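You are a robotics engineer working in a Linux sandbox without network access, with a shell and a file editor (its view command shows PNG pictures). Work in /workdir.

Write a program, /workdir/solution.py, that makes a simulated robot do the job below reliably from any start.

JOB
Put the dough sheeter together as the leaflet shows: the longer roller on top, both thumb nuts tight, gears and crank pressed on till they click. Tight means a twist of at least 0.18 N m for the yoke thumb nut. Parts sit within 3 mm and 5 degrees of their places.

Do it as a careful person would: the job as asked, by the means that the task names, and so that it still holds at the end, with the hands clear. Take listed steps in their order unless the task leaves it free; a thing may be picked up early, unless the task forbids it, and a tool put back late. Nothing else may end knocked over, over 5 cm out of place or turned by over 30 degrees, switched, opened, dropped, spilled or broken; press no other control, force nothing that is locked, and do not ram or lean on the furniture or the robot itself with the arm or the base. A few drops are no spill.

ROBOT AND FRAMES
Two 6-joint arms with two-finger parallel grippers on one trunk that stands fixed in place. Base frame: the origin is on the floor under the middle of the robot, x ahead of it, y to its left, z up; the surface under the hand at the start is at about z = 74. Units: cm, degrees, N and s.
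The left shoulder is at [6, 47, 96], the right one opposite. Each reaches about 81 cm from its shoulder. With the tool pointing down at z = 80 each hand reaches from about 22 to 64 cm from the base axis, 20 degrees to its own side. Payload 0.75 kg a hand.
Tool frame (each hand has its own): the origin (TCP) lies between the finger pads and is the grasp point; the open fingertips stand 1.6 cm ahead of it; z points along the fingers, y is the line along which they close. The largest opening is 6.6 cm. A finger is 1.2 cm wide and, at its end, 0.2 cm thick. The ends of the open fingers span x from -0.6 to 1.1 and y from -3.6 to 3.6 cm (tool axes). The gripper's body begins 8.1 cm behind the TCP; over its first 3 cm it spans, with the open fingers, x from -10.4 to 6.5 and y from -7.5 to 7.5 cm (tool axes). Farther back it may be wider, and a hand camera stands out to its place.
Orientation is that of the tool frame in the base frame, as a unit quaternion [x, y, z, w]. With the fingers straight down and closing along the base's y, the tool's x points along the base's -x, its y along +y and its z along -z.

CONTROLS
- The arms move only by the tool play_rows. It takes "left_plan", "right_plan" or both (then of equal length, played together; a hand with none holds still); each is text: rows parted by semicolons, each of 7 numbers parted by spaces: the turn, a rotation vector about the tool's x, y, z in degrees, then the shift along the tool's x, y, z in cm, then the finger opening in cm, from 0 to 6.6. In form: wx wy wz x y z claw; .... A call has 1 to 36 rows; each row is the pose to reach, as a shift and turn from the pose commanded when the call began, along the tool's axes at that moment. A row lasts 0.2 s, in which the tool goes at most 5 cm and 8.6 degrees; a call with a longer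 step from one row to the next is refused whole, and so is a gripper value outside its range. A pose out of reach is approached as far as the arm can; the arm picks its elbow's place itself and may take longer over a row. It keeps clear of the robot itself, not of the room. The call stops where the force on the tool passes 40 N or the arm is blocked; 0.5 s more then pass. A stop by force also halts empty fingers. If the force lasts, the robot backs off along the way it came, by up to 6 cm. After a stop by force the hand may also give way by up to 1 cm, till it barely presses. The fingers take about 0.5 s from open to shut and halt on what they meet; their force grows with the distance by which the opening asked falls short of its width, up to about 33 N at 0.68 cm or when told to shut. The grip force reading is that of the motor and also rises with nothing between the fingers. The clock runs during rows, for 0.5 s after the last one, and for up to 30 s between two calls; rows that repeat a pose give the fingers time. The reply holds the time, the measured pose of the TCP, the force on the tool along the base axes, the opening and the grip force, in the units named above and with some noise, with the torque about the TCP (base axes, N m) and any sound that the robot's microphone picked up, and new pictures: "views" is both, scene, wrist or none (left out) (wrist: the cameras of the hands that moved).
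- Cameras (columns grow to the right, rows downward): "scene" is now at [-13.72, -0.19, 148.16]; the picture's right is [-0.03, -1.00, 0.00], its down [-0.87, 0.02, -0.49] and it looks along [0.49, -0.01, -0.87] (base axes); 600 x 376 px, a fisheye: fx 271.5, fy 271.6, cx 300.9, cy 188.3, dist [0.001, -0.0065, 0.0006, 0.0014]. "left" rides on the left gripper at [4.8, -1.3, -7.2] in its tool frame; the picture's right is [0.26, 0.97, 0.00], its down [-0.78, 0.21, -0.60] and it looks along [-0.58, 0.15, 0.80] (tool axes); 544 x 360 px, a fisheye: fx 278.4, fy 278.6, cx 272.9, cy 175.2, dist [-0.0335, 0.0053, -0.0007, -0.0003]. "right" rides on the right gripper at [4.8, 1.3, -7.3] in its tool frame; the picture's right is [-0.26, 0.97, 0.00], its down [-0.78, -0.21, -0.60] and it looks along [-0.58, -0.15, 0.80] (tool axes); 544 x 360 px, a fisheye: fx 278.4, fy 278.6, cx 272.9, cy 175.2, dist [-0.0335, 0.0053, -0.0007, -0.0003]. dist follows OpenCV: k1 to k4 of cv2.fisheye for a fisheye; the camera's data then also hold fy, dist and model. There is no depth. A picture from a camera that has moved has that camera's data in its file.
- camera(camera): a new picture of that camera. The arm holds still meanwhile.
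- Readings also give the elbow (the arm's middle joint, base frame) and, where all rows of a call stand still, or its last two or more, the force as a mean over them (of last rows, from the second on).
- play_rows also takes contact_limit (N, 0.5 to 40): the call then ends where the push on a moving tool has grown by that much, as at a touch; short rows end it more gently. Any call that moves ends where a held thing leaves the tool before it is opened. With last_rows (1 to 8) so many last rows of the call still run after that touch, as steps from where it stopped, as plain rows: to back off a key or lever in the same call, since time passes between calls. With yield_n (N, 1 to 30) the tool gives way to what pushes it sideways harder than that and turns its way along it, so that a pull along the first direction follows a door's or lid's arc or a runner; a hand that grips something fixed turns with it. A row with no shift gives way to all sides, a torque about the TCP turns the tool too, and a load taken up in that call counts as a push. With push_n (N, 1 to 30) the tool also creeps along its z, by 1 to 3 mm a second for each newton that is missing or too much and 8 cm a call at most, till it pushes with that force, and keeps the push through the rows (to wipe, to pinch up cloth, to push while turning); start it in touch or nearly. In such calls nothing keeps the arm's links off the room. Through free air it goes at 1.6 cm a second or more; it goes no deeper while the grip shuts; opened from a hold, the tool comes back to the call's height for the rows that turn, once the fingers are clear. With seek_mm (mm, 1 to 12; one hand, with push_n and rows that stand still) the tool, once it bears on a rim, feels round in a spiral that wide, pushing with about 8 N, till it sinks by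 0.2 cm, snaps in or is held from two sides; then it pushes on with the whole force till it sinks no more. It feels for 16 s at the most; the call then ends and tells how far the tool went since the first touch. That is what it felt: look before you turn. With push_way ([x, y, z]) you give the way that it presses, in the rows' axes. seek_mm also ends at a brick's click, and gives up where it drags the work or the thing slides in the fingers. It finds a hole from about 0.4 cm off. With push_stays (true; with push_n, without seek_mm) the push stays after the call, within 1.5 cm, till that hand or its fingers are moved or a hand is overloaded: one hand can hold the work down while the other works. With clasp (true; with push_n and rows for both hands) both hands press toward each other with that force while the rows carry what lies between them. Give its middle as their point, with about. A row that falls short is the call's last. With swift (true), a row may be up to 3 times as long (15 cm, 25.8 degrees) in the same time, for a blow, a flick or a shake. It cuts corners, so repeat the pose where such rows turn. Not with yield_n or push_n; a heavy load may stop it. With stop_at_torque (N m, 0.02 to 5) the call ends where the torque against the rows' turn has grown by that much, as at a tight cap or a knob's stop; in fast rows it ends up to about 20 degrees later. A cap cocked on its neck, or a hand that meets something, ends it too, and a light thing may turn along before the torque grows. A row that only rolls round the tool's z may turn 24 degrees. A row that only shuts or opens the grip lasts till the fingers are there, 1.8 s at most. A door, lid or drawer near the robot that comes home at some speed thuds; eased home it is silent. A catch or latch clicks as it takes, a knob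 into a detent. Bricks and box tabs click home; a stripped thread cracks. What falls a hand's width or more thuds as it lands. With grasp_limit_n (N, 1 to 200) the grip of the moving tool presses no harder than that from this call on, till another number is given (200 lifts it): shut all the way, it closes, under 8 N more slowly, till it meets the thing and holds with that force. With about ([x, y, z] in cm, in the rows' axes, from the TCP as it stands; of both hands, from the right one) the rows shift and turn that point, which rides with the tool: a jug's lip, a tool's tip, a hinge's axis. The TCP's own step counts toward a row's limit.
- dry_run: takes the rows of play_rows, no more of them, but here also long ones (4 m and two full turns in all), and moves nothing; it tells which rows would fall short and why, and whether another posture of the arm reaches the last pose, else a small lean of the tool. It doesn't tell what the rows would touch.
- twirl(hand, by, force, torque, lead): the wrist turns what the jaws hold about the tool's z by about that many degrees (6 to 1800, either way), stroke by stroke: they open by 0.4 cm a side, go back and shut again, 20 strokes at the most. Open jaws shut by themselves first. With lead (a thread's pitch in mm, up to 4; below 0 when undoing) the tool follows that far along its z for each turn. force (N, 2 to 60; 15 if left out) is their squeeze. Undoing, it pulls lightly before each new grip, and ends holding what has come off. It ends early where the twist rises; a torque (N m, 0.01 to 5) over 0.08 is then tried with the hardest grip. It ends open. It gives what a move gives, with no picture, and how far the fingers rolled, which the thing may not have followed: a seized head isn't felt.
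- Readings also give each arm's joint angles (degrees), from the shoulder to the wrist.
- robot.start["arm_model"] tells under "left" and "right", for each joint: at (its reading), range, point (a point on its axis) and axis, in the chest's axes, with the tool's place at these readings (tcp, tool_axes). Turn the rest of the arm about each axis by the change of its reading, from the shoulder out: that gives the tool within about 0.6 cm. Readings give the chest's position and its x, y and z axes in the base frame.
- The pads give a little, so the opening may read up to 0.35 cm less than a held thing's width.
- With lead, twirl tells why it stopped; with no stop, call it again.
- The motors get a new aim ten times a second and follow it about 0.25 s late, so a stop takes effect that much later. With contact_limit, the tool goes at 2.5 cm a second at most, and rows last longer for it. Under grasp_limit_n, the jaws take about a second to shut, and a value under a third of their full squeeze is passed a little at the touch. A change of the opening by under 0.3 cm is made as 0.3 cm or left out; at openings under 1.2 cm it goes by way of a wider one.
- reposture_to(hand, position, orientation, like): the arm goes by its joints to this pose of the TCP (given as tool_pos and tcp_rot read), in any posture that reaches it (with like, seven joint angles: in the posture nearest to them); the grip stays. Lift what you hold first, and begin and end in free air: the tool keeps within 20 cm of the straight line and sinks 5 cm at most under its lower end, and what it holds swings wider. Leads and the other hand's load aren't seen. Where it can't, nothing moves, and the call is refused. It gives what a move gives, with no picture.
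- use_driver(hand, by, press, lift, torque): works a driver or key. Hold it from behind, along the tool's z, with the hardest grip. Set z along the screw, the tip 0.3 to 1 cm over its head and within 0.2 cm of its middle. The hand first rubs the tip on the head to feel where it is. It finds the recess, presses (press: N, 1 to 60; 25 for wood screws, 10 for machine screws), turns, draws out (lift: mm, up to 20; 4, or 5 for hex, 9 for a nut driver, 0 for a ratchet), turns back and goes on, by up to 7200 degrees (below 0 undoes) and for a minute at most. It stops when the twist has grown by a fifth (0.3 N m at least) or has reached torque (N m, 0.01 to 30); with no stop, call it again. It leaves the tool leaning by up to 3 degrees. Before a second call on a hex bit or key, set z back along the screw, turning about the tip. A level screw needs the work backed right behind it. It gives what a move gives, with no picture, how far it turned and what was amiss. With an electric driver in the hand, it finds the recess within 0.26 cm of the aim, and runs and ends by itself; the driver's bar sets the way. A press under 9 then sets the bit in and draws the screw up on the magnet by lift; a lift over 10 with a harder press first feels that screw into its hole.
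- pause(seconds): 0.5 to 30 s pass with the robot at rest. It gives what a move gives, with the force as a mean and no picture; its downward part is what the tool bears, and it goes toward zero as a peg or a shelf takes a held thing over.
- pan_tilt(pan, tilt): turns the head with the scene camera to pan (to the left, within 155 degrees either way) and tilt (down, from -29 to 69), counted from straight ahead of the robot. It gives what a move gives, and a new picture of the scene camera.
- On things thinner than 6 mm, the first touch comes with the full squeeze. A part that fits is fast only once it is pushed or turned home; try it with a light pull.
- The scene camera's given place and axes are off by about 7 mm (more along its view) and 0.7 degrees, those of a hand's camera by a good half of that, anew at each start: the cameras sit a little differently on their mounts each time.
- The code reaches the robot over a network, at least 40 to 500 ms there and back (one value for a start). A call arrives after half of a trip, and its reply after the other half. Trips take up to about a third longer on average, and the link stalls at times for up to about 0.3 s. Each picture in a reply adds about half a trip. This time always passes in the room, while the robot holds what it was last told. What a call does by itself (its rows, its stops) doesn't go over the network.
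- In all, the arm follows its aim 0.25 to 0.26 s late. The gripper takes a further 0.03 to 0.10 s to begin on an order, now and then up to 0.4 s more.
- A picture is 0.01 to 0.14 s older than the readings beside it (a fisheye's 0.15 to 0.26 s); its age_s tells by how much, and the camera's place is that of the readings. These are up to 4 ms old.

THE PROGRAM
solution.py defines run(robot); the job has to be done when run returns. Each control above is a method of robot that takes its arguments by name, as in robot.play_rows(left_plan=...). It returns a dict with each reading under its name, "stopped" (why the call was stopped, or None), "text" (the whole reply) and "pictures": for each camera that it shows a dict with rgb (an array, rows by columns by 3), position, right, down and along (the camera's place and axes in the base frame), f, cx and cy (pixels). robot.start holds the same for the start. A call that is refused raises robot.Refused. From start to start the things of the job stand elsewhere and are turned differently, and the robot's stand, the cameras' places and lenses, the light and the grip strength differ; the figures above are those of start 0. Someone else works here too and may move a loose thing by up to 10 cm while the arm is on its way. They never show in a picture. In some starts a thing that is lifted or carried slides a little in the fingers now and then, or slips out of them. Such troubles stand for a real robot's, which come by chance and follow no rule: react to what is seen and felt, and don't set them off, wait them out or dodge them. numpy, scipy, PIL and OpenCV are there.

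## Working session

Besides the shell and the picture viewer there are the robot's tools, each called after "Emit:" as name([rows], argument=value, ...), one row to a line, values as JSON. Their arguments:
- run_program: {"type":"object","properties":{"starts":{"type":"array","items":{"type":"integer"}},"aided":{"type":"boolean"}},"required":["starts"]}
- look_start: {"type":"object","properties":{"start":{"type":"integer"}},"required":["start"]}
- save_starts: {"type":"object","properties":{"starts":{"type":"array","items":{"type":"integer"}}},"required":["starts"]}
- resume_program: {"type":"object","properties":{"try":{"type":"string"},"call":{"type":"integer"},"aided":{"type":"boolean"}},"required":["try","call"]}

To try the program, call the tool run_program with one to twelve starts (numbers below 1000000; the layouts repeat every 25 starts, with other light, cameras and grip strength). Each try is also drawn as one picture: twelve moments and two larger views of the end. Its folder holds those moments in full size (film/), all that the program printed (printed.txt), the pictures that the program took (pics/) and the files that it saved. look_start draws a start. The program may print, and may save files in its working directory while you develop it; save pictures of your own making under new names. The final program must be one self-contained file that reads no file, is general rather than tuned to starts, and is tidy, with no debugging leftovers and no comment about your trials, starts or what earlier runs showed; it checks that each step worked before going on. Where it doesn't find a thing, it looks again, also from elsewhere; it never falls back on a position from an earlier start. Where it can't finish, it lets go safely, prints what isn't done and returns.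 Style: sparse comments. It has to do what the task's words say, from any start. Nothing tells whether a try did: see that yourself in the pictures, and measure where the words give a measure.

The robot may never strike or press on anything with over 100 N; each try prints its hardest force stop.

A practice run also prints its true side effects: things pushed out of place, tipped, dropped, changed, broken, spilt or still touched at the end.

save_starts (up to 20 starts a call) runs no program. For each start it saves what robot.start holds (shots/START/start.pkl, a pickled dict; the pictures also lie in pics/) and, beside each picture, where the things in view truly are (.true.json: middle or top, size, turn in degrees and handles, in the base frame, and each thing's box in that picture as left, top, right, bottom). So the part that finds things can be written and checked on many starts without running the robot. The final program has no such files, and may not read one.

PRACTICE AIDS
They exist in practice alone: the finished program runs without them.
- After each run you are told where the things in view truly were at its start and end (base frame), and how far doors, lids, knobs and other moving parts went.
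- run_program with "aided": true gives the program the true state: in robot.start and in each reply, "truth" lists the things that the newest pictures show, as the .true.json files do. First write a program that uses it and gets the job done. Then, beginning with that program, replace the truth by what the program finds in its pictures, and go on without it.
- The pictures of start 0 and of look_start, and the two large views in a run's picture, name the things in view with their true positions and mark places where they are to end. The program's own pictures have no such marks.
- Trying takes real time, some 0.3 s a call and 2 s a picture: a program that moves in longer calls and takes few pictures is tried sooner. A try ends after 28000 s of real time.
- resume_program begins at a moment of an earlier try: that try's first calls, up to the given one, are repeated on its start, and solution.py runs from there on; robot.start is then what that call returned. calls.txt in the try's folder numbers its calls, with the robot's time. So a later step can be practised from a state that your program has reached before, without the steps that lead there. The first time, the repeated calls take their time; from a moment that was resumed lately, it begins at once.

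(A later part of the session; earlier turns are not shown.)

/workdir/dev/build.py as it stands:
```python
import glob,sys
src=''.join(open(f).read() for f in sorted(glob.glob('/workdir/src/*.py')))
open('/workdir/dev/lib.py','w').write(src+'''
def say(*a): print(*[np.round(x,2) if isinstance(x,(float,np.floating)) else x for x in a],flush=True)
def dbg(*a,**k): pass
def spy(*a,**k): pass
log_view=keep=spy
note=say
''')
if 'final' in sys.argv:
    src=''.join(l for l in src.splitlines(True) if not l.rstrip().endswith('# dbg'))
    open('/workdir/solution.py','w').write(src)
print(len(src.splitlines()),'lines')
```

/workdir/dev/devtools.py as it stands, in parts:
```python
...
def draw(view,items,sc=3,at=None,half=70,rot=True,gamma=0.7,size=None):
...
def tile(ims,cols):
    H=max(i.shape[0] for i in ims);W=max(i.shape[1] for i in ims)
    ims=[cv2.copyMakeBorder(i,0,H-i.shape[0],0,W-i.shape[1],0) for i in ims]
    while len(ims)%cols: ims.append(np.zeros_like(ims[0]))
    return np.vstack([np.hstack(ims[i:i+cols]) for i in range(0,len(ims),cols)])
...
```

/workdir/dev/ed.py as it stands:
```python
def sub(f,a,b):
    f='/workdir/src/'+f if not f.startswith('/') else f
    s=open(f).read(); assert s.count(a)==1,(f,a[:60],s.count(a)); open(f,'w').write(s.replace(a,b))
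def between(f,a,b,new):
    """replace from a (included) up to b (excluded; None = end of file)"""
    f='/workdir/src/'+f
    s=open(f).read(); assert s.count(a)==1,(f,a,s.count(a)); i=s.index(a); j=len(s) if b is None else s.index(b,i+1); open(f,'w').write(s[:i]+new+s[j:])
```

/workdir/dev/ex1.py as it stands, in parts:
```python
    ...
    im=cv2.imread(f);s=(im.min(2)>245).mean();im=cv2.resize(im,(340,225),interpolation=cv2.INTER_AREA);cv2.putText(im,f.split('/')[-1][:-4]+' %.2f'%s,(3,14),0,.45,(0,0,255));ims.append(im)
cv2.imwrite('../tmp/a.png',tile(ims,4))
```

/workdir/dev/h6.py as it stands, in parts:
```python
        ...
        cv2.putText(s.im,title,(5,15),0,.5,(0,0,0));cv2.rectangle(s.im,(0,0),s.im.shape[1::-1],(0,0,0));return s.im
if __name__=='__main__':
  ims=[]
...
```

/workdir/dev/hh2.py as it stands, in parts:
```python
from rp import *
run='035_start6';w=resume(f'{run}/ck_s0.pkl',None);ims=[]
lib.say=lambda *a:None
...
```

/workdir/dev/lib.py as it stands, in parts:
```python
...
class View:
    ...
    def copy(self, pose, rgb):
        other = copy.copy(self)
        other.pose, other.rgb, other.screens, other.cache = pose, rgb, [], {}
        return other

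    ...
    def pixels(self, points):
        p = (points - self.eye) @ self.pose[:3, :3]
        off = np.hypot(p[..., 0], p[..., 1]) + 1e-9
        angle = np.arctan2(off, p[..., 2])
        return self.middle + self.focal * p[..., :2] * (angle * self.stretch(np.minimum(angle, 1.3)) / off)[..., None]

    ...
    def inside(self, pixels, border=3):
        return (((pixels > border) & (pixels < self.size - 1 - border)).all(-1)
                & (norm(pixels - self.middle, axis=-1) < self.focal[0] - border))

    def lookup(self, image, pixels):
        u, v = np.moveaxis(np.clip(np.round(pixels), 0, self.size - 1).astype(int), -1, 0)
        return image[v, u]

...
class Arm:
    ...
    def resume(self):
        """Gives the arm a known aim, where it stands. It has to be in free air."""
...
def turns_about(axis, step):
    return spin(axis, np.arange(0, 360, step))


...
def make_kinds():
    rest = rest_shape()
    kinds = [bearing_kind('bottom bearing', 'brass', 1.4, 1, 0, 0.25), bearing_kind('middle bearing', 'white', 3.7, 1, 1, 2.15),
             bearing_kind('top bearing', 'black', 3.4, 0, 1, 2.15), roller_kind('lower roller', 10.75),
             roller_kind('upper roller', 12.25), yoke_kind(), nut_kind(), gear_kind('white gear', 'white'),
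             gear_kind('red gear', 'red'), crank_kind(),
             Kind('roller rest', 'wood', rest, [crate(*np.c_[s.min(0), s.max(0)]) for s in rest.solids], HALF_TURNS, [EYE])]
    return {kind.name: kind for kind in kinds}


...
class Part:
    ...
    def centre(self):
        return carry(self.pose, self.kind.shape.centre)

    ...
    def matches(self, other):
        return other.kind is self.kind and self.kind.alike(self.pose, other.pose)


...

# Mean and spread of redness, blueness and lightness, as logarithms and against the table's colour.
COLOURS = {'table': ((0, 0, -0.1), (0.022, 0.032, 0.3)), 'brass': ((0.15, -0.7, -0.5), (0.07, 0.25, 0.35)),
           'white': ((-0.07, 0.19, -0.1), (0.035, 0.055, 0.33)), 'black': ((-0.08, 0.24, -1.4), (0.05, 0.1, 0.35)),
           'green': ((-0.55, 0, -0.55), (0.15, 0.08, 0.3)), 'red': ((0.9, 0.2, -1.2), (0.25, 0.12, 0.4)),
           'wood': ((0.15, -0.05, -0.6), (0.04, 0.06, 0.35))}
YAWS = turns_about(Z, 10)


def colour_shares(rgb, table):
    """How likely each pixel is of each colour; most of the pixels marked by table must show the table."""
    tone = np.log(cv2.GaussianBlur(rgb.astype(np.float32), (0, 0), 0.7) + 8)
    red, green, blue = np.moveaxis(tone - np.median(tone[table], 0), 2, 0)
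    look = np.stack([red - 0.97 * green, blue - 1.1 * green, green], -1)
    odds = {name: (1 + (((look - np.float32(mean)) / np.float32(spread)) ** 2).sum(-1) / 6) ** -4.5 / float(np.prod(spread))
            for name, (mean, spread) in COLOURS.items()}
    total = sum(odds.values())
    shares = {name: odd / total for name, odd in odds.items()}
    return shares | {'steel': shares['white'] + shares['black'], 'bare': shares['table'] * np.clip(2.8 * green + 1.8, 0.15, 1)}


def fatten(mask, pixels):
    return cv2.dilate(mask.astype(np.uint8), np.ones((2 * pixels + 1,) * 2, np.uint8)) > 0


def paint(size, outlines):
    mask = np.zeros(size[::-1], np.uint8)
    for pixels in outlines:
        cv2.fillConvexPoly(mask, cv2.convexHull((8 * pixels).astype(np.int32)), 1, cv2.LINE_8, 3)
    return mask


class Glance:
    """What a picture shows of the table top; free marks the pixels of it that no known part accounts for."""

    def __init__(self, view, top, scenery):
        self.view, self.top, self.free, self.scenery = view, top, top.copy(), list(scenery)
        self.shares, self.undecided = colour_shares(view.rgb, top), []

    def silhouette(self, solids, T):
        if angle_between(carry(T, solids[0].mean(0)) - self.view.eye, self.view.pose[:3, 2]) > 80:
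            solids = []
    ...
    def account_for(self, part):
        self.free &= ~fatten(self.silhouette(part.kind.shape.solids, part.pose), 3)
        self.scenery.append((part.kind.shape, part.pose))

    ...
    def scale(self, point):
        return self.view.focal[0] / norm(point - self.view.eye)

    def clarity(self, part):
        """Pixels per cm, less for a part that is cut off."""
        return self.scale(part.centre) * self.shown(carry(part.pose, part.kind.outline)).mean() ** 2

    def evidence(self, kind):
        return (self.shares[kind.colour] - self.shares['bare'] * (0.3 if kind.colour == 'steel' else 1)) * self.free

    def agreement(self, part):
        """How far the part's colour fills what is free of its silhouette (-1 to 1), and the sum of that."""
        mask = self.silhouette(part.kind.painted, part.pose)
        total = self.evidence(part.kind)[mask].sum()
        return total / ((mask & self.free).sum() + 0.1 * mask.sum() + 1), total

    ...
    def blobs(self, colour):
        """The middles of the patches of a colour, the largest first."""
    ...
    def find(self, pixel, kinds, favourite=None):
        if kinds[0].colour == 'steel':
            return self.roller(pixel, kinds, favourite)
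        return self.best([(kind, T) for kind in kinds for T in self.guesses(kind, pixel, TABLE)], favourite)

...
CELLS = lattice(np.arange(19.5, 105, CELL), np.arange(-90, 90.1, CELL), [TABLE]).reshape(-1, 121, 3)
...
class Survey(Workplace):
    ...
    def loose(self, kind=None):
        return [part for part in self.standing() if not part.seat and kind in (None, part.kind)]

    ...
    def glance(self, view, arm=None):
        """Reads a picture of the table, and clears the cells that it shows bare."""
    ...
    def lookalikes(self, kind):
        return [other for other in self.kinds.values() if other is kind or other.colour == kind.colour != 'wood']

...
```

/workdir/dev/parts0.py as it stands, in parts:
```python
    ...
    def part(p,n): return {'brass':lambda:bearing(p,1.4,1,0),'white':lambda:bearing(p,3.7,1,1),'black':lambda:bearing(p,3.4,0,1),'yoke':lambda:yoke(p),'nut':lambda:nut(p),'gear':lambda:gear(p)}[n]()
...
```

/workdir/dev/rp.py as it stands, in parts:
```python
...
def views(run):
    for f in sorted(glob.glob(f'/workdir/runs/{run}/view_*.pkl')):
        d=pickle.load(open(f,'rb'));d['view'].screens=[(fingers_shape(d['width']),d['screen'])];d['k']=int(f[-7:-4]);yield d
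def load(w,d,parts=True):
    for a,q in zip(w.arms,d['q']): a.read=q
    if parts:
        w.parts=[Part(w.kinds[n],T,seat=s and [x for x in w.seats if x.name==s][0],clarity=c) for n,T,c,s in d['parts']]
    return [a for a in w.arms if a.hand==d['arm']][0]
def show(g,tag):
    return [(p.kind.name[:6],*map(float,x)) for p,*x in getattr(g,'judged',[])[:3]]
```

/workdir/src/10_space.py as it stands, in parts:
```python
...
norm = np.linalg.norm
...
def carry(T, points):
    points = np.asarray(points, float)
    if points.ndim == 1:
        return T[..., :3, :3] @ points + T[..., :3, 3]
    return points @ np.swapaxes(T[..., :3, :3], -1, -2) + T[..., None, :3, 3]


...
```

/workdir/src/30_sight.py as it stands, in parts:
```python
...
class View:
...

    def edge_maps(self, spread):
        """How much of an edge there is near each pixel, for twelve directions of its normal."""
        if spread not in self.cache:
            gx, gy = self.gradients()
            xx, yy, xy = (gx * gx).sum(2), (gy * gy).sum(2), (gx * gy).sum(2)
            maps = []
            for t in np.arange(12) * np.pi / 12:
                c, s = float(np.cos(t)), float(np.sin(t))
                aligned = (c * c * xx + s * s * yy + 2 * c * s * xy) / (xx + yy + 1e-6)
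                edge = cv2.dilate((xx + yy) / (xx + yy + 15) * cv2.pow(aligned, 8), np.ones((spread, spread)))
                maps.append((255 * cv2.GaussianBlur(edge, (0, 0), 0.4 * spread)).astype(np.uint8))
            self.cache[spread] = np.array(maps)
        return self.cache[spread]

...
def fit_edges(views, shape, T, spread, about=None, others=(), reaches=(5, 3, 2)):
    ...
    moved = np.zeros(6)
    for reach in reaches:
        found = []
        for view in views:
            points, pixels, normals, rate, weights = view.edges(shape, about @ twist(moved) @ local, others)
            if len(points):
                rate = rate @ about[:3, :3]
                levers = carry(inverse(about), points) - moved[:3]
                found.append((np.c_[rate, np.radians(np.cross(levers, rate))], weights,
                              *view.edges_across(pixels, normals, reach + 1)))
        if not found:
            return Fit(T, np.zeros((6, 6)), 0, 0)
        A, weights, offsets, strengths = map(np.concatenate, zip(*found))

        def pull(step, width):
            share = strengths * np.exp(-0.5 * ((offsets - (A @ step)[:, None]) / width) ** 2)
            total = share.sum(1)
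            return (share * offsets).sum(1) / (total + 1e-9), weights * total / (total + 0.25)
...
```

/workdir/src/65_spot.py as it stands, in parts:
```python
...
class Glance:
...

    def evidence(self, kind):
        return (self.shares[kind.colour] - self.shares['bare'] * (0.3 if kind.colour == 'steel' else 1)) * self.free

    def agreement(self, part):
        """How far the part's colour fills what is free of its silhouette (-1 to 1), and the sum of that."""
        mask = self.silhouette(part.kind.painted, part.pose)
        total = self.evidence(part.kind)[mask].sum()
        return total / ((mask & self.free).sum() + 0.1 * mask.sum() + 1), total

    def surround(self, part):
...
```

```bash
cd /workdir/dev; cat rp.py | cut -c1-240; cp lib.py lib_old.py; cat > /tmp/e3.py <<'E'
import sys; sys.path.insert(0,'/workdir/dev')
from ed import *
between('65_spot.py','# Mean and spread of redness','def fatten(','''# Mean and spread of redness, blueness and lightness, as logarithms and against the table's colour.
COLOURS = {'table': ((0, 0, -0.1), (0.022, 0.032, 0.3)), 'brass': ((0.15, -0.7, -0.5), (0.07, 0.25, 0.35)),
           'white': ((-0.07, 0.19, -0.1), (0.035, 0.055, 0.33)), 'black': ((-0.08, 0.24, -1.4), (0.05, 0.1, 0.35)),
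           'green': ((-0.55, 0, -0.55), (0.15, 0.08, 0.3)), 'red': ((0.9, 0.2, -1.2), (0.25, 0.12, 0.4)),
           'wood': ((0.15, -0.05, -0.6), (0.04, 0.06, 0.35))}
TABLE_TINT = 0.28, -0.84
YAWS = turns_about(Z, 10)


def colour_shares(rgb, table):
    """How likely each pixel is of each colour; most of the pixels marked by table must show the table.

    A channel that is burnt out may be any amount brighter. Where all look burnt out alike, a small patch counts as white
    and a wide one as table that may hide something white.
    """
    smooth = cv2.GaussianBlur(rgb.astype(np.float32), (0, 0), 0.7)
    (red, green, blue), burnt = np.moveaxis(np.log(smooth + 8), 2, 0), np.moveaxis(smooth > 249, 2, 0)
    level = float(np.median(blue[table]))
    redness, blueness = red - 0.97 * green, blue - 1.1 * green
    for tint, usual, lost in zip((redness, blueness), TABLE_TINT, burnt):
        tint -= np.median(np.r_[tint[table & ~lost & (blue > level - 0.6) & (np.abs(tint - usual) < 0.2)], np.full(100, usual)])
    lightness = (blue - level - blueness) / 1.1
    odds = {}
    for name, (mean, spread) in COLOURS.items():
        unseen = burnt[1] * np.maximum(0, blueness - mean[1]) / 1.1
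        misses = redness - mean[0] - 0.97 * unseen, blueness - mean[1] - 1.1 * unseen, lightness - mean[2] + unseen
        misses = [np.where(lost, np.maximum(miss, 0), miss) / s for miss, lost, s in zip(misses, burnt[[0, 2, 1]], spread)]
        odds[name] = (1 + sum(miss * miss for miss in misses) / 6) ** -4.5 / float(np.prod(spread))
    pale = burnt[1] * np.clip((blueness - 0.08) / 0.07, 0, 1)
    around = [cv2.blur(np.float32(image * table), (141, 141)) for image in (pale, 1)]
    glare = pale * np.clip(3 * around[0] / (around[1] + 0.01) - 0.8, 0, 1)
    total = sum(odds.values())
    shares = {name: (1 - pale) * odd / total for name, odd in odds.items()}
    shares['white'] += pale - glare
    shares['table'] += glare
    return shares | {'steel': shares['white'] + shares['black'], 'glare': glare,
                     'bare': shares['table'] * np.clip(2.8 * lightness + 1.8 + burnt[1], 0.15, 1)}


''')
sub('65_spot.py',"""        return (self.shares[kind.colour] - self.shares['bare'] * (0.3 if kind.colour == 'steel' else 1)) * self.free
""","""        bare = self.shares['bare'] - self.shares['glare'] * (kind.colour in ('white', 'steel'))
        return (self.shares[kind.colour] - bare * (0.3 if kind.colour == 'steel' else 1)) * self.free
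""")
E
python /tmp/e3.py; python build.py; grep -n "shares\[" ../src/*.py | cut -c1-190
```

```text
from exp import *
import glob
def views(run):
    for f in sorted(glob.glob(f'/workdir/runs/{run}/view_*.pkl')):
        d=pickle.load(open(f,'rb'));d['view'].screens=[(fingers_shape(d['width']),d['screen'])];d['k']=int(f[-7:-4]);yield d
def load(w,d,parts=True):
    for a,q in zip(w.arms,d['q']): a.read=q
    if parts:
        w.parts=[Part(w.kinds[n],T,seat=s and [x for x in w.seats if x.name==s][0],clarity=c) for n,T,c,s in d['parts']]
    return [a for a in w.arms if a.hand==d['arm']][0]
def show(g,tag):
    return [(p.kind.name[:6],*map(float,x)) for p,*x in getattr(g,'judged',[])[:3]]
2900 lines
../src/65_spot.py:38:    shares['white'] += pale - glare
../src/65_spot.py:39:    shares['table'] += glare
../src/65_spot.py:40:    return shares | {'steel': shares['white'] + shares['black'], 'glare': glare,
../src/65_spot.py:41:                     'bare': shares['table'] * np.clip(2.8 * lightness + 1.8 + burnt[1], 0.15, 1)}
../src/65_spot.py:83:        bare = self.shares['bare'] - self.shares['glare'] * (kind.colour in ('white', 'steel'))
../src/65_spot.py:84:        return (self.shares[kind.colour] - bare * (0.3 if kind.colour == 'steel' else 1)) * self.free
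../src/65_spot.py:96:        return (self.shares['table'] + self.shares['wood'] * (part.kind.colour == 'steel'))[ring].sum() / (ring.sum() + 1)
../src/65_spot.py:100:        mask = cv2.morphologyEx(((self.shares[colour] > 0.6) & self.free).astype(np.uint8), cv2.MORPH_OPEN, np.ones((3, 3)))
../src/65_spot.py:190:        raised = max(view.lookup(self.shares['wood'], pixels).mean() for pixels in beside) > 0.5
../src/65_spot.py:214:        end = np.r_[0, np.cumsum(view.lookup(self.shares['steel'], middle).max(1)[:-1] - 0.5)].argmax()
../src/65_spot.py:218:                 and view.lookup(self.shares['steel'], beside[stretch]).mean() < 0.2)
../src/71_survey.py:26:    T = best_place(view, shares['green'], table_places(np.arange(26, 70), np.arange(-30, 31)), on, off)
../src/71_survey.py:35:    T = best_place(view, cv2.GaussianBlur(shares['white'], (0, 0), 1.2), table_places(np.arange(45, 105), np.arange(-45, 46)),
../src/71_survey.py:59:        plain = cv2.erode((view.lookup(shares['table'], view.pixels(CELLS)) > 0.5).astype(np.uint8), np.ones((3, 3)))
../src/71_survey.py:121:        plain = cv2.blur(glance.shares['table'], (3, 3)) > 0.6
../src/83_check.py:19:        return view.lookup(glance.shares[part.kind.colour], pixels[shown]).sum() / (shown.sum() + 5)
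```

```bash
cd /workdir/dev; cat > ex5.py <<'E'
# ex5.py runs levels variant : detection with brightened pictures
from rp import *
import lib_old,collections
lib.say=lambda *a:None
new=lib.colour_shares
def old(rgb,t): s=lib_old.colour_shares(rgb,t);s['glare']=0*s['table'];return s
def bright(v,w,level):
    if not level: return v.rgb
    px=v.pixels(CELLS[w.top]);px=px[v.inside(px)];b=v.lookup(v.rgb,px)[:,2];b=np.median(b[b>.7*np.percentile(b,80)])
    return np.clip(v.rgb*(level/b),0,255).round().astype(np.uint8)
def test(g,w,p):
    free,sc=g.free.copy(),list(g.scenery)
    for o in w.loose():
        if o is not p and (o.kind.name!='roller rest' or p.kind.colour!='steel'): g.account_for(o)
    kinds=w.lookalikes(p.kind);c=g.view.pixels(carry(p.pose,np.vstack(p.kind.painted).mean(0)));r=p.kind.shape.radius*g.scale(p.centre)
    fresh=False
    for px in itertools.islice(g.blobs(p.kind.colour),5):
        if norm(px-c)<r:
            f=g.find(px,kinds);fresh=bool(f and p.matches(f))
            if fresh: break
    f=g.find(c,kinds,p);g.free,g.scenery=free,sc
    return fresh,bool(f and p.matches(f) and norm(f.centre-p.centre)<.4)
if __name__=='__main__':
  res=collections.defaultdict(list);fails=[]
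  for run in eval(sys.argv[1]):
    w=resume(f'{run}/ck_s0.pkl',None);seen=collections.Counter()
    for d in views(run):
        if d['tag']!='table' or len(d['parts'])<16 or d['held']: continue
        arm=load(w,d);v=d['view'];g=w.glance(v,arm)
        if g is None: continue
        P=[p for p in w.loose() if g.clarity(p)>8 and g.agreement(p)[0]>.3 and p.kind.colour in eval(sys.argv[4]) and seen[p.kind.name]<3]
        for p in P: seen[p.kind.name]+=1
        if not P: continue
        for level in eval(sys.argv[2]):
          u=v.copy(v.pose,bright(v,w,level));u.screens=list(v.screens)
          for name in eval(sys.argv[3]):
            lib.colour_shares=dict(old=old,new=new)[name];g=w.glance(u,arm)
            for p in P:
                r=test(g,w,p);res[p.kind.name,level,name].append(r)
                if name=='new' and not all(r): fails.append((run,d['k'],p.kind.name,p.centre.round(1).tolist(),level,r))
        lib.colour_shares=new
  for k in sorted({k[0] for k in res}):
    print(k.ljust(15),len(res[k,level,name]),' | '.join(f'{l}: '+' '.join(f'{n} {np.sum(res[k,l,n],0)}' for n in eval(sys.argv[3])) for l in eval(sys.argv[2])))
  pickle.dump(fails,open(f'../tmp/fails{os.getpid()%1}{sys.argv[5]}.pkl','wb'))
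E
ALL="('white','steel','black','brass','green','red','wood')"
export OMP_NUM_THREADS=1 OPENBLAS_NUM_THREADS=1
(time python ex5.py "['039_start51','039_start57','039_start64']" 0,215,250 "'old','new'" $ALL a > /tmp/a.txt 2>&1 &
python ex5.py "['039_start68','039_start72','039_start58']" 0,215,250 "'old','new'" $ALL b > /tmp/b.txt 2>&1; wait); cat /tmp/a.txt /tmp/b.txt
```

```text
bottom bearing  4 0: old [4 4] new [4 4] | 215: old [2 4] new [3 4] | 250: old [2 3] new [3 3]
crank           5 0: old [5 5] new [5 5] | 215: old [0 2] new [5 5] | 250: old [0 0] new [3 5]
lower roller    3 0: old [1 1] new [1 1] | 215: old [0 2] new [1 1] | 250: old [0 1] new [0 0]
middle bearing  5 0: old [5 5] new [5 5] | 215: old [0 2] new [2 3] | 250: old [0 0] new [0 0]
red gear        6 0: old [6 6] new [6 6] | 215: old [0 6] new [6 6] | 250: old [1 6] new [6 6]
roller rest     4 0: old [4 4] new [4 4] | 215: old [1 4] new [2 4] | 250: old [0 4] new [2 4]
thumb nut       8 0: old [8 8] new [8 8] | 215: old [2 7] new [6 6] | 250: old [3 6] new [5 5]
top bearing     6 0: old [6 6] new [6 6] | 215: old [1 5] new [5 6] | 250: old [0 2] new [4 6]
upper roller    4 0: old [3 3] new [3 3] | 215: old [0 2] new [3 2] | 250: old [0 2] new [2 3]
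white gear      6 0: old [6 6] new [6 6] | 215: old [0 3] new [2 5] | 250: old [0 0] new [0 0]
yoke            8 0: old [8 8] new [8 8] | 215: old [5 8] new [8 8] | 250: old [5 8] new [8 8]
bottom bearing  8 0: old [7 8] new [7 8] | 215: old [4 8] new [7 8] | 250: old [3 8] new [7 8]
crank           4 0: old [4 4] new [4 4] | 215: old [0 0] new [3 4] | 250: old [0 0] new [2 3]
lower roller    5 0: old [0 0] new [0 0] | 215: old [0 4] new [0 0] | 250: old [0 0] new [0 1]
middle bearing  8 0: old [8 8] new [8 8] | 215: old [1 4] new [3 6] | 250: old [1 1] new [1 1]
red gear        7 0: old [7 7] new [7 7] | 215: old [2 7] new [7 7] | 250: old [3 7] new [7 7]
roller rest     6 0: old [4 6] new [4 6] | 215: old [0 6] new [2 6] | 250: old [0 5] new [1 5]
thumb nut       8 0: old [8 8] new [8 8] | 215: old [6 8] new [8 8] | 250: old [5 8] new [8 8]
top bearing     9 0: old [8 9] new [8 9] | 215: old [3 9] new [9 9] | 250: old [0 5] new [8 9]
upper roller    6 0: old [2 2] new [2 2] | 215: old [0 2] new [2 3] | 250: old [0 1] new [2 3]
white gear      7 0: old [7 7] new [6 7] | 215: old [2 6] new [5 7] | 250: old [0 0] new [1 4]
yoke            8 0: old [8 8] new [8 8] | 215: old [3 8] new [7 8] | 250: old [4 8] new [8 8]
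real	4m35.725s
user	4m30.653s
sys	0m1.177s
```

```bash
cd /workdir/dev; cat > ex6.py <<'E'
from ex5 import *
F=[f for t in 'ab' for f in pickle.load(open(f'../tmp/fails0{t}.pkl','rb')) if eval(sys.argv[1])]
ims=[];last=None
for run,k,name,c,level,r in F[:int(sys.argv[2])]:
    if run!=last: w=resume(f'{run}/ck_s0.pkl',None);D={d['k']:d for d in views(run) if any(f[0]==run and f[1]==d['k'] for f in F)};last=run
    d=D[k];arm=load(w,d);v=d['view'];u=v.copy(v.pose,bright(v,w,level));u.screens=list(v.screens);g=w.glance(u,arm)
    p=min(w.loose(),key=lambda p:norm(p.centre-c));r=test(g,w,p);half=int(2*p.kind.shape.radius*g.scale(p.centre))
    a=draw(u,[],at=p.centre,half=half,size=180,gamma=1.5);e=g.evidence(p.kind)
    s=u.copy(u.pose,np.uint8(np.dstack([255*g.shares['glare'],127+127*e,127+127*e])));b=draw(s,[],at=p.centre,half=half,size=180,gamma=1)
    cv2.putText(a,f'{len(ims)} {level} {r[0]:d}{r[1]:d}',(3,14),0,.45,(0,0,255));ims.append(np.hstack([a,b]));print(len(ims)-1,run,k,name,level,r,show(g,0)[:2],getattr(g,'ends',''))
cv2.imwrite('../tmp/a.png',tile(ims,4))
E
python ex6.py "f[2] in ('middle bearing','white gear') and f[4]<250" 24
```

```text
0 039_start51 41 middle bearing 215 (False, False) [('middle', 1.44, 0.3, 0.21, 0.95), ('middle', 1.44, 0.3, 0.21, 0.95)] 
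1 039_start51 45 middle bearing 215 (False, False) [('middle', 1.41, 0.41, 0.08, 0.94), ('middle', 1.38, 0.48, 0.06, 0.93)] 
2 039_start51 77 white gear 215 (False, True) [('white ', 1.74, 0.64, 0.33, 0.93), ('white ', 1.74, 0.63, 0.33, 0.93)] 
3 039_start51 89 white gear 215 (False, True) [('white ', 1.7, 0.61, 0.31, 0.94), ('white ', 1.7, 0.61, 0.31, 0.93)] 
4 039_start57 35 middle bearing 215 (False, True) [('middle', 1.59, 0.45, 0.69, 0.92), ('middle', 1.59, 0.45, 0.68, 0.92)] 
5 039_start57 63 white gear 215 (False, True) [('white ', 1.65, 0.51, 0.3, 0.99), ('white ', 1.64, 0.51, 0.3, 0.99)] 
6 039_start57 75 white gear 215 (False, False) [('white ', 1.6, 0.57, 0.24, 0.94), ('white ', 1.6, 0.57, 0.24, 0.94)] 
7 039_start68 27 middle bearing 215 (False, True) [('middle', 1.72, 0.58, 0.36, 0.98), ('middle', 1.72, 0.58, 0.36, 0.98)] 
8 039_start68 51 middle bearing 215 (False, False) [('middle', 1.47, 0.33, 0.39, 0.74), ('middle', 1.47, 0.33, 0.39, 0.74)] 
9 039_start68 51 middle bearing 215 (False, True) [('middle', 1.61, 0.47, 0.72, 0.71), ('middle', 1.61, 0.47, 0.72, 0.71)] 
10 039_start68 79 white gear 0 (False, True) [('white ', 1.75, 0.61, 0.43, 0.96), ('white ', 1.74, 0.6, 0.44, 0.96)] 
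11 039_start72 55 middle bearing 215 (False, False) [('middle', 1.4, 0.3, 0.15, 0.91), ('middle', 1.27, 0.38, 0.12, 0.87)] 
12 039_start72 91 white gear 215 (False, True) [('white ', 1.69, 0.55, 0.3, 0.93), ('white ', 1.69, 0.55, 0.3, 0.93)] 
13 039_start58 50 middle bearing 215 (False, True) [('middle', 1.61, 0.47, 0.73, 0.89), ('middle', 1.61, 0.47, 0.73, 0.89)] 
14 039_start58 94 white gear 215 (False, True) [('white ', 1.72, 0.58, 0.34, 0.99), ('white ', 1.72, 0.58, 0.34, 0.99)] 
```

View /workdir/tmp/a.png

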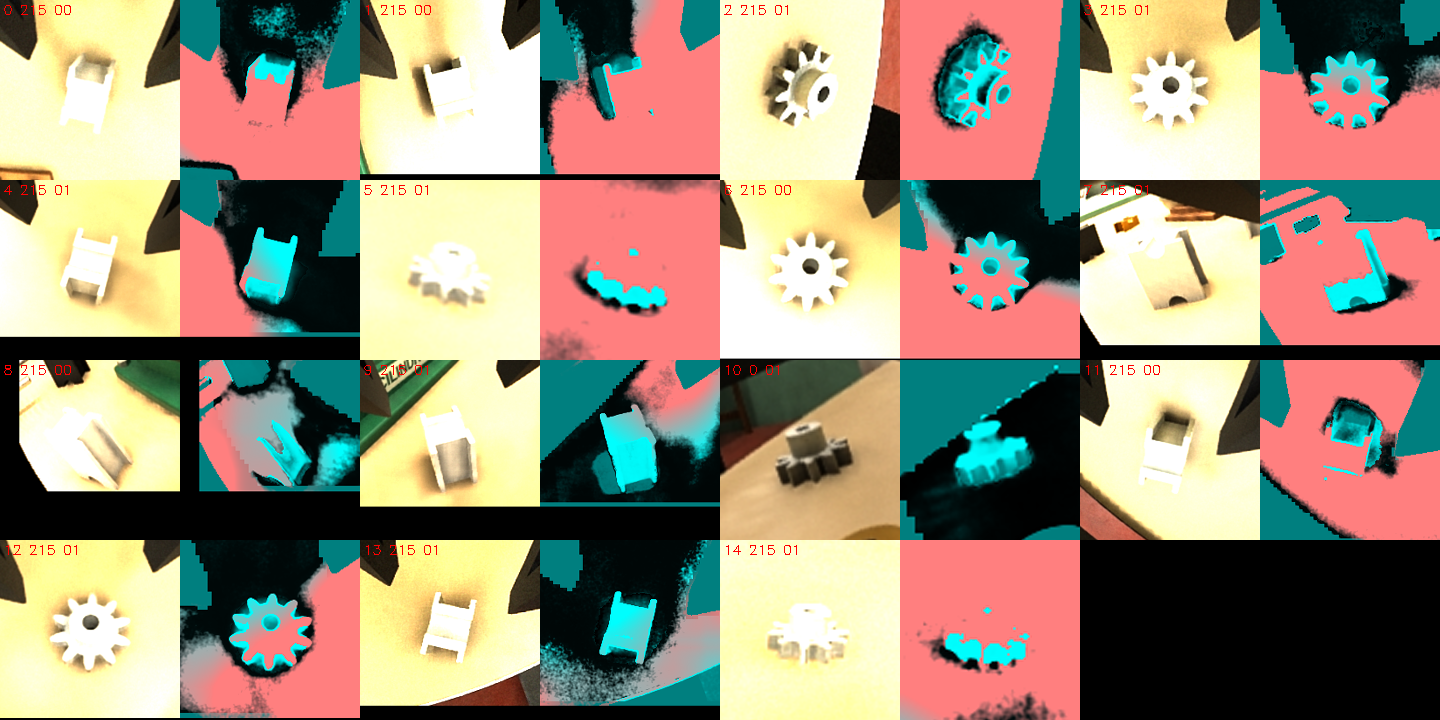

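```bash
cd /workdir/dev; cat > /tmp/e4.py <<'E'
import sys; sys.path.insert(0,'/workdir/dev')
from ed import *
between('65_spot.py','    A channel that is burnt out may','    """\n    smooth','''    A channel that is burnt out may be any amount brighter. Where only blue is left, white is what outshines the table
    round it; glare marks table so bright that it may hide something white.
''')
between('65_spot.py','    pale = burnt[1] *','def fatten(','''    around = cv2.medianBlur(np.where(table, rgb[..., 2], np.uint8(np.exp(level) - 8)), 121)
    pale, bright = burnt[1] * np.clip((blueness - 0.08) / 0.07, 0, 1), np.clip((smooth[..., 2] - around - 6) / 10, 0, 1)
    total = sum(odds.values())
    shares = {name: (1 - pale) * odd / total for name, odd in odds.items()}
    shares['white'] += pale * bright
    shares['table'] += pale * (1 - bright)
    return shares | {'steel': shares['white'] + shares['black'], 'glare': burnt[2] * pale * (1 - bright),
                     'bare': shares['table'] * np.clip(2.8 * lightness + 1.8, 0.15, 1)}


''')
sub('30_sight.py','''    def edge_maps(self, spread):''','''    def burnt(self, pixels):
        """Whether all round each pixel is plain white, so that no edge could show."""
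        if 'burnt' not in self.cache:
            self.cache['burnt'] = cv2.erode(self.rgb.min(2), np.ones((3, 3))) > 244
        return self.lookup(self.cache['burnt'], pixels)

    def edge_maps(self, spread):''')
sub('30_sight.py','''np.radians(np.cross(levers, rate))], weights,
''','''np.radians(np.cross(levers, rate))], weights * (1 - 0.75 * view.burnt(pixels)),
''')
E
python /tmp/e4.py; python build.py; sed -i 's/^def old(rgb,t).*/def old(rgb,t): s=lib_old.colour_shares(rgb,t);s["glare"]=0*s["table"];return s/' ex5.py
ALL="('white',)"
export OMP_NUM_THREADS=1 OPENBLAS_NUM_THREADS=1
(time python ex5.py "['039_start51','039_start57','039_start64','039_start52']" 0,190,215,240 "'new'," $ALL a > /tmp/a.txt 2>&1 &
python ex5.py "['039_start68','039_start72','039_start58','039_start53']" 0,190,215,240 "'new'," $ALL b > /tmp/b.txt 2>&1; wait); cat /tmp/a.txt /tmp/b.txt; python ex6.py "f[4]<250" 28
```

```text
2905 lines
middle bearing  8 0: new [8 8] | 190: new [6 8] | 215: new [3 7] | 240: new [1 4]
white gear      9 0: new [9 9] | 190: new [9 9] | 215: new [8 9] | 240: new [2 5]
middle bearing  11 0: new [11 11] | 190: new [ 9 11] | 215: new [6 9] | 240: new [2 5]
white gear      10 0: new [ 9 10] | 190: new [10 10] | 215: new [6 8] | 240: new [4 7]
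0 039_start51 23 middle bearing 240 (False, True) [('middle', 1.62, 0.55, 0.43, 0.59), ('middle', 1.27, 0.21, 0.67, 0.29)] 
1 039_start51 41 middle bearing 215 (False, True) [('middle', 1.62, 0.48, 0.81, 0.95), ('middle', 1.62, 0.49, 0.8, 0.95)] 
2 039_start51 41 middle bearing 240 (False, False) [('middle', 1.57, 0.44, 0.2, 0.95), ('middle', 1.56, 0.42, 0.2, 0.94)] 
3 039_start51 45 middle bearing 215 (False, True) [('middle', 1.67, 0.53, 0.31, 0.89), ('middle', 1.67, 0.53, 0.3, 0.89)] 
4 039_start51 45 middle bearing 240 (False, False) [('middle', 1.24, 0.56, 0.05, 0.96), ('middle', 1.13, 0.13, 0.07, 0.89)] 
5 039_start51 77 white gear 215 (False, True) [('white ', 1.37, 0.64, 0.59, 0.6), ('middle', 1.25, 0.25, 0.69, 0.42)] 
6 039_start51 77 white gear 240 (False, False) [('middle', 1.29, 0.29, 0.59, 0.37), ('middle', 1.26, 0.25, 0.61, 0.33)] 
7 039_start51 89 white gear 240 (False, True) [('white ', 1.77, 0.63, 0.37, 0.93), ('white ', 1.77, 0.63, 0.37, 0.93)] 
8 039_start57 35 middle bearing 240 (False, True) [('middle', 1.64, 0.5, 0.72, 0.92), ('middle', 1.63, 0.5, 0.72, 0.92)] 
9 039_start57 59 white gear 240 (False, True) [('white ', 1.66, 0.52, 0.44, 0.87), ('white ', 1.66, 0.52, 0.44, 0.87)] 
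10 039_start57 63 white gear 240 (False, False) [('middle', 1.21, 0.16, 0.51, 0.39), ('middle', 1.18, 0.16, 0.49, 0.34)] 
11 039_start57 75 white gear 240 (False, True) [('white ', 1.75, 0.61, 0.31, 0.93), ('white ', 1.75, 0.61, 0.31, 0.93)] 
12 039_start52 24 middle bearing 190 (False, True) [('middle', 1.6, 0.46, 0.56, 0.93), ('middle', 1.6, 0.46, 0.56, 0.93)] 
13 039_start52 24 middle bearing 215 (False, False) [('middle', 1.54, 0.42, 0.24, 0.91), ('middle', 1.53, 0.41, 0.24, 0.91)] 
14 039_start52 24 middle bearing 240 (False, False) [('middle', -1.25, 0.03, -0.0, 0.97), ('white ', -4.13, 0.14, -0.0, 0.98)] 
15 039_start52 25 middle bearing 215 (False, True) [('middle', 1.58, 0.44, 0.39, 0.9), ('middle', 1.55, 0.44, 0.38, 0.91)] 
16 039_start52 25 middle bearing 240 (False, False) [('middle', -11.01, 0.08, -0.01, 0.97), ('white ', -18.72, 0.28, -0.02, 0.98)] 
17 039_start52 26 middle bearing 190 (False, True) [('middle', 1.7, 0.62, 0.6, 0.51), ('middle', 1.25, 0.19, 0.86, 0.06)] 
18 039_start52 26 middle bearing 215 (False, True) [('middle', 1.65, 0.6, 0.57, 0.45), ('middle', 1.26, 0.2, 0.88, 0.06)] 
19 039_start52 26 middle bearing 240 (False, True) [('middle', 1.47, 0.6, 0.46, 0.33), ('middle', 1.27, 0.21, 0.87, 0.08)] 
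20 039_start52 79 white gear 240 (False, False) [('white ', 1.35, 0.57, 0.23, 0.92), ('white ', 1.35, 0.57, 0.23, 0.92)] 
21 039_start52 85 white gear 240 (False, False) [('middle', 1.17, 0.11, 0.27, 0.41), ('middle', 1.12, 0.17, 0.25, 0.42)] 
22 039_start68 27 middle bearing 190 (False, True) [('middle', 1.8, 0.66, 0.84, 0.48), ('middle', 1.79, 0.66, 0.84, 0.48)] 
23 039_start68 27 middle bearing 215 (False, False) [('middle', 1.22, 0.16, 0.75, 0.29), ('middle', 1.17, 0.15, 0.61, 0.26)] 
24 039_start68 27 middle bearing 240 (False, False) [('middle', 1.23, 0.17, 0.49, 0.34), ('middle', 1.05, 0.09, 0.5, 0.33)] 
25 039_start68 35 white gear 215 (False, True) [('white ', 1.57, 0.66, 0.8, 0.75), ('white ', 1.56, 0.65, 0.8, 0.75)] 
26 039_start68 35 white gear 240 (False, True) [('white ', 1.42, 0.64, 0.72, 0.69), ('middle', 1.28, 0.3, 0.76, 0.56)] 
27 039_start68 42 middle bearing 240 (False, False) [('middle', 1.22, 0.24, 0.76, 0.57), ('middle', 1.21, 0.16, 0.69, 0.58)] 
real	1m39.606s
user	1m37.868s
sys	0m0.689s
```

View /workdir/tmp/a.png

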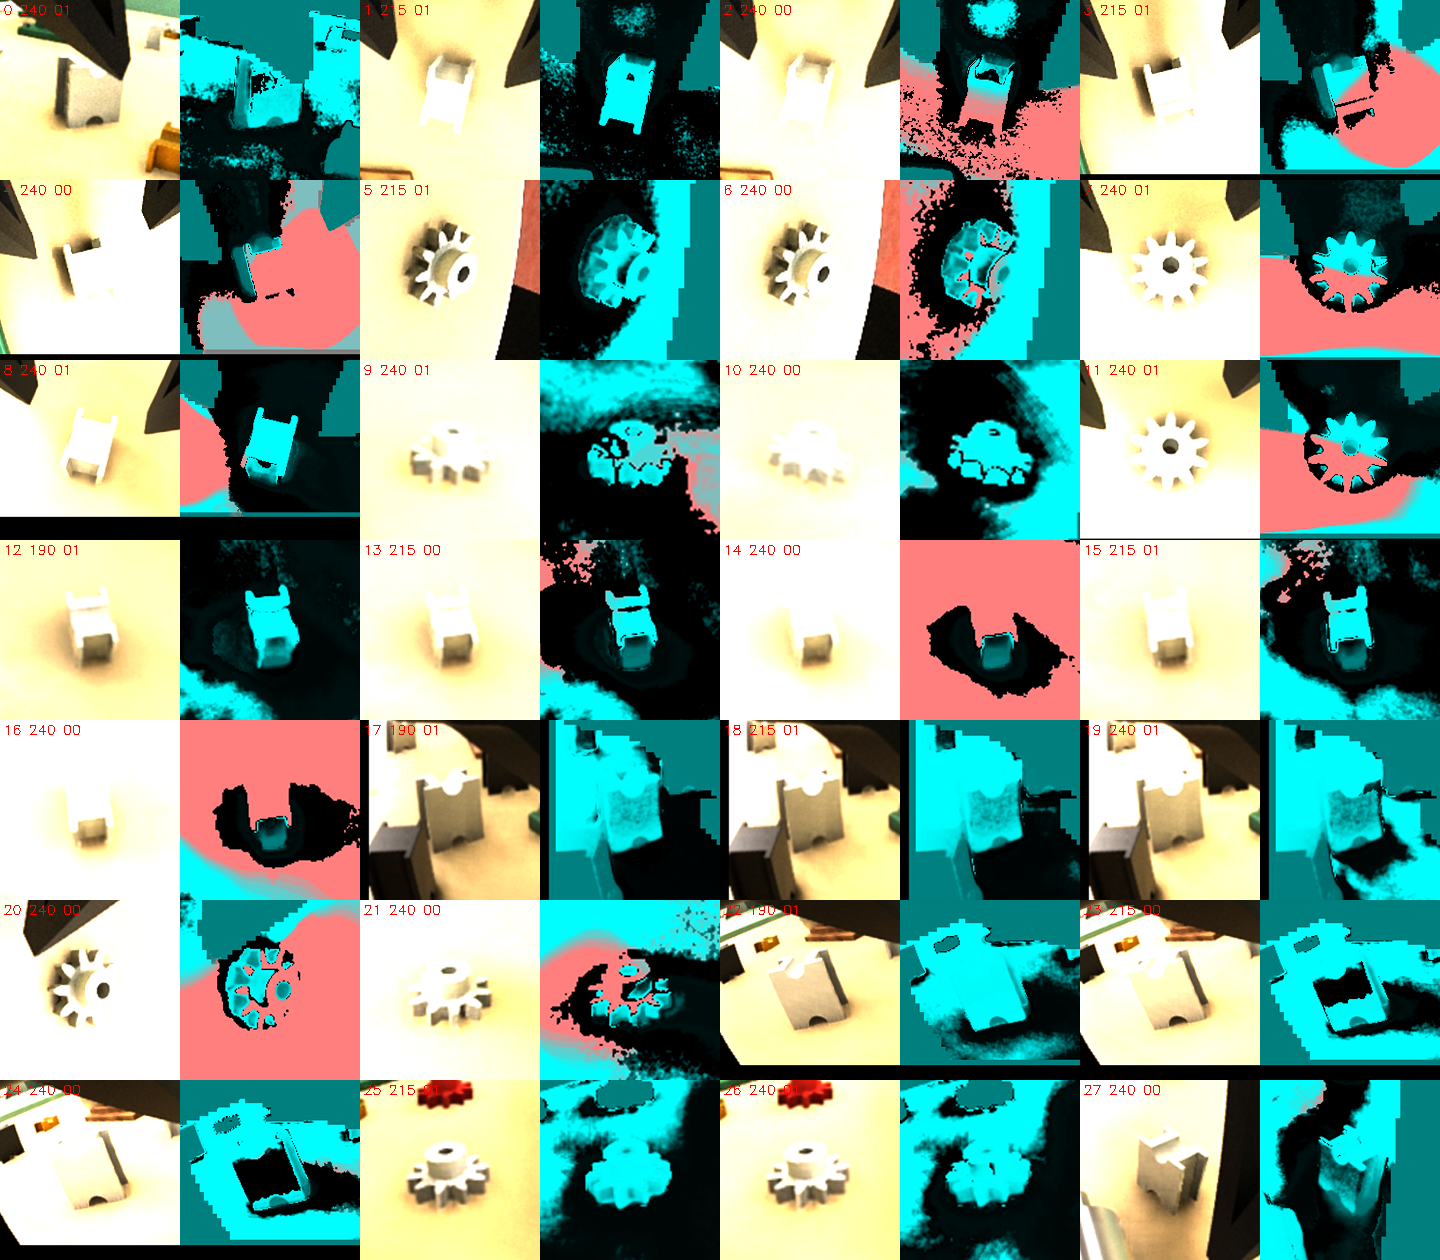

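```bash
cd /workdir/dev; cat > /tmp/e5.py <<'E'
import sys; sys.path.insert(0,'/workdir/dev')
from ed import *
sub('65_spot.py','''    around = cv2.medianBlur(np.where(table, rgb[..., 2], np.uint8(np.exp(level) - 8)), 121)
''','''    chequers = np.uint8(np.indices(table.shape).sum(0) % 2 * 255)
    around = cv2.medianBlur(np.where(table & (blue > level - 0.3), rgb[..., 2], chequers), 101)
''')
sub('65_spot.py','''        total = self.evidence(part.kind)[mask].sum()
        return total / ((mask & self.free).sum() + 0.1 * mask.sum() + 1), total
''','''        total, hidden = self.evidence(part.kind)[mask].sum(), self.glare(part.kind)[mask & self.free]
        return total / ((1 - 0.7 * hidden).sum() + 0.1 * mask.sum() + 1), total
''')
sub('65_spot.py','''    def evidence(self, kind):
        bare = self.shares['bare'] - self.shares['glare'] * (kind.colour in ('white', 'steel'))
''','''    def glare(self, kind):
        return self.shares['glare'] * (kind.colour in ('white', 'steel'))

    def evidence(self, kind):
        bare = self.shares['bare'] - self.glare(kind)
''')
E
python /tmp/e5.py; python build.py
ALL="('white',)"
export OMP_NUM_THREADS=1 OPENBLAS_NUM_THREADS=1
(time python ex5.py "['039_start51','039_start57','039_start64','039_start52']" 0,190,215,240 "'new'," $ALL a > /tmp/a.txt 2>&1 &
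python ex5.py "['039_start68','039_start72','039_start58','039_start53']" 0,190,215,240 "'new'," $ALL b > /tmp/b.txt 2>&1; wait); cat /tmp/a.txt /tmp/b.txt; python ex6.py "f[4]<240" 28
```

```text
2909 lines
middle bearing  8 0: new [8 8] | 190: new [7 8] | 215: new [4 6] | 240: new [0 4]
white gear      9 0: new [9 9] | 190: new [9 9] | 215: new [9 9] | 240: new [2 8]
middle bearing  11 0: new [11 11] | 190: new [10 11] | 215: new [7 9] | 240: new [3 5]
white gear      10 0: new [ 9 10] | 190: new [10 10] | 215: new [10 10] | 240: new [8 9]
0 039_start51 41 middle bearing 215 (False, True) [('middle', 1.62, 0.48, 0.81, 0.95), ('middle', 1.62, 0.49, 0.81, 0.95)] 
1 039_start51 45 middle bearing 215 (False, False) [('middle', 1.67, 0.53, 0.26, 0.93), ('middle', 1.66, 0.53, 0.26, 0.92)] 
2 039_start52 24 middle bearing 190 (False, True) [('middle', 1.6, 0.46, 0.56, 0.94), ('middle', 1.6, 0.46, 0.56, 0.94)] 
3 039_start52 24 middle bearing 215 (False, False) [('middle', 1.51, 0.42, 0.25, 0.92), ('middle', 1.5, 0.41, 0.25, 0.92)] 
4 039_start52 25 middle bearing 215 (False, True) [('middle', 1.56, 0.44, 0.39, 0.92), ('middle', 1.56, 0.44, 0.39, 0.92)] 
5 039_start68 27 middle bearing 215 (False, False) [('middle', 1.39, 0.39, 0.65, 0.74), ('middle', 1.38, 0.35, 0.55, 0.73)] 
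6 039_start68 51 middle bearing 215 (False, True) [('middle', 1.61, 0.47, 0.64, 0.82), ('middle', 1.52, 0.45, 0.59, 0.79)] 
7 039_start68 79 white gear 0 (False, True) [('white ', 1.75, 0.61, 0.43, 0.96), ('white ', 1.74, 0.6, 0.44, 0.96)] 
8 039_start53 39 middle bearing 215 (False, True) [('middle', 1.8, 0.66, 0.81, 0.53), ('middle', 1.8, 0.66, 0.81, 0.53)] 
9 039_start53 63 middle bearing 190 (False, True) [('middle', 1.62, 0.48, 0.53, 0.96), ('middle', 1.54, 0.45, 0.5, 0.96)] 
10 039_start53 63 middle bearing 215 (False, False) [('middle', 1.51, 0.51, 0.14, 0.96), ('middle', 1.48, 0.34, 0.16, 0.96)] 
real	1m43.962s
user	1m42.068s
sys	0m0.706s
```

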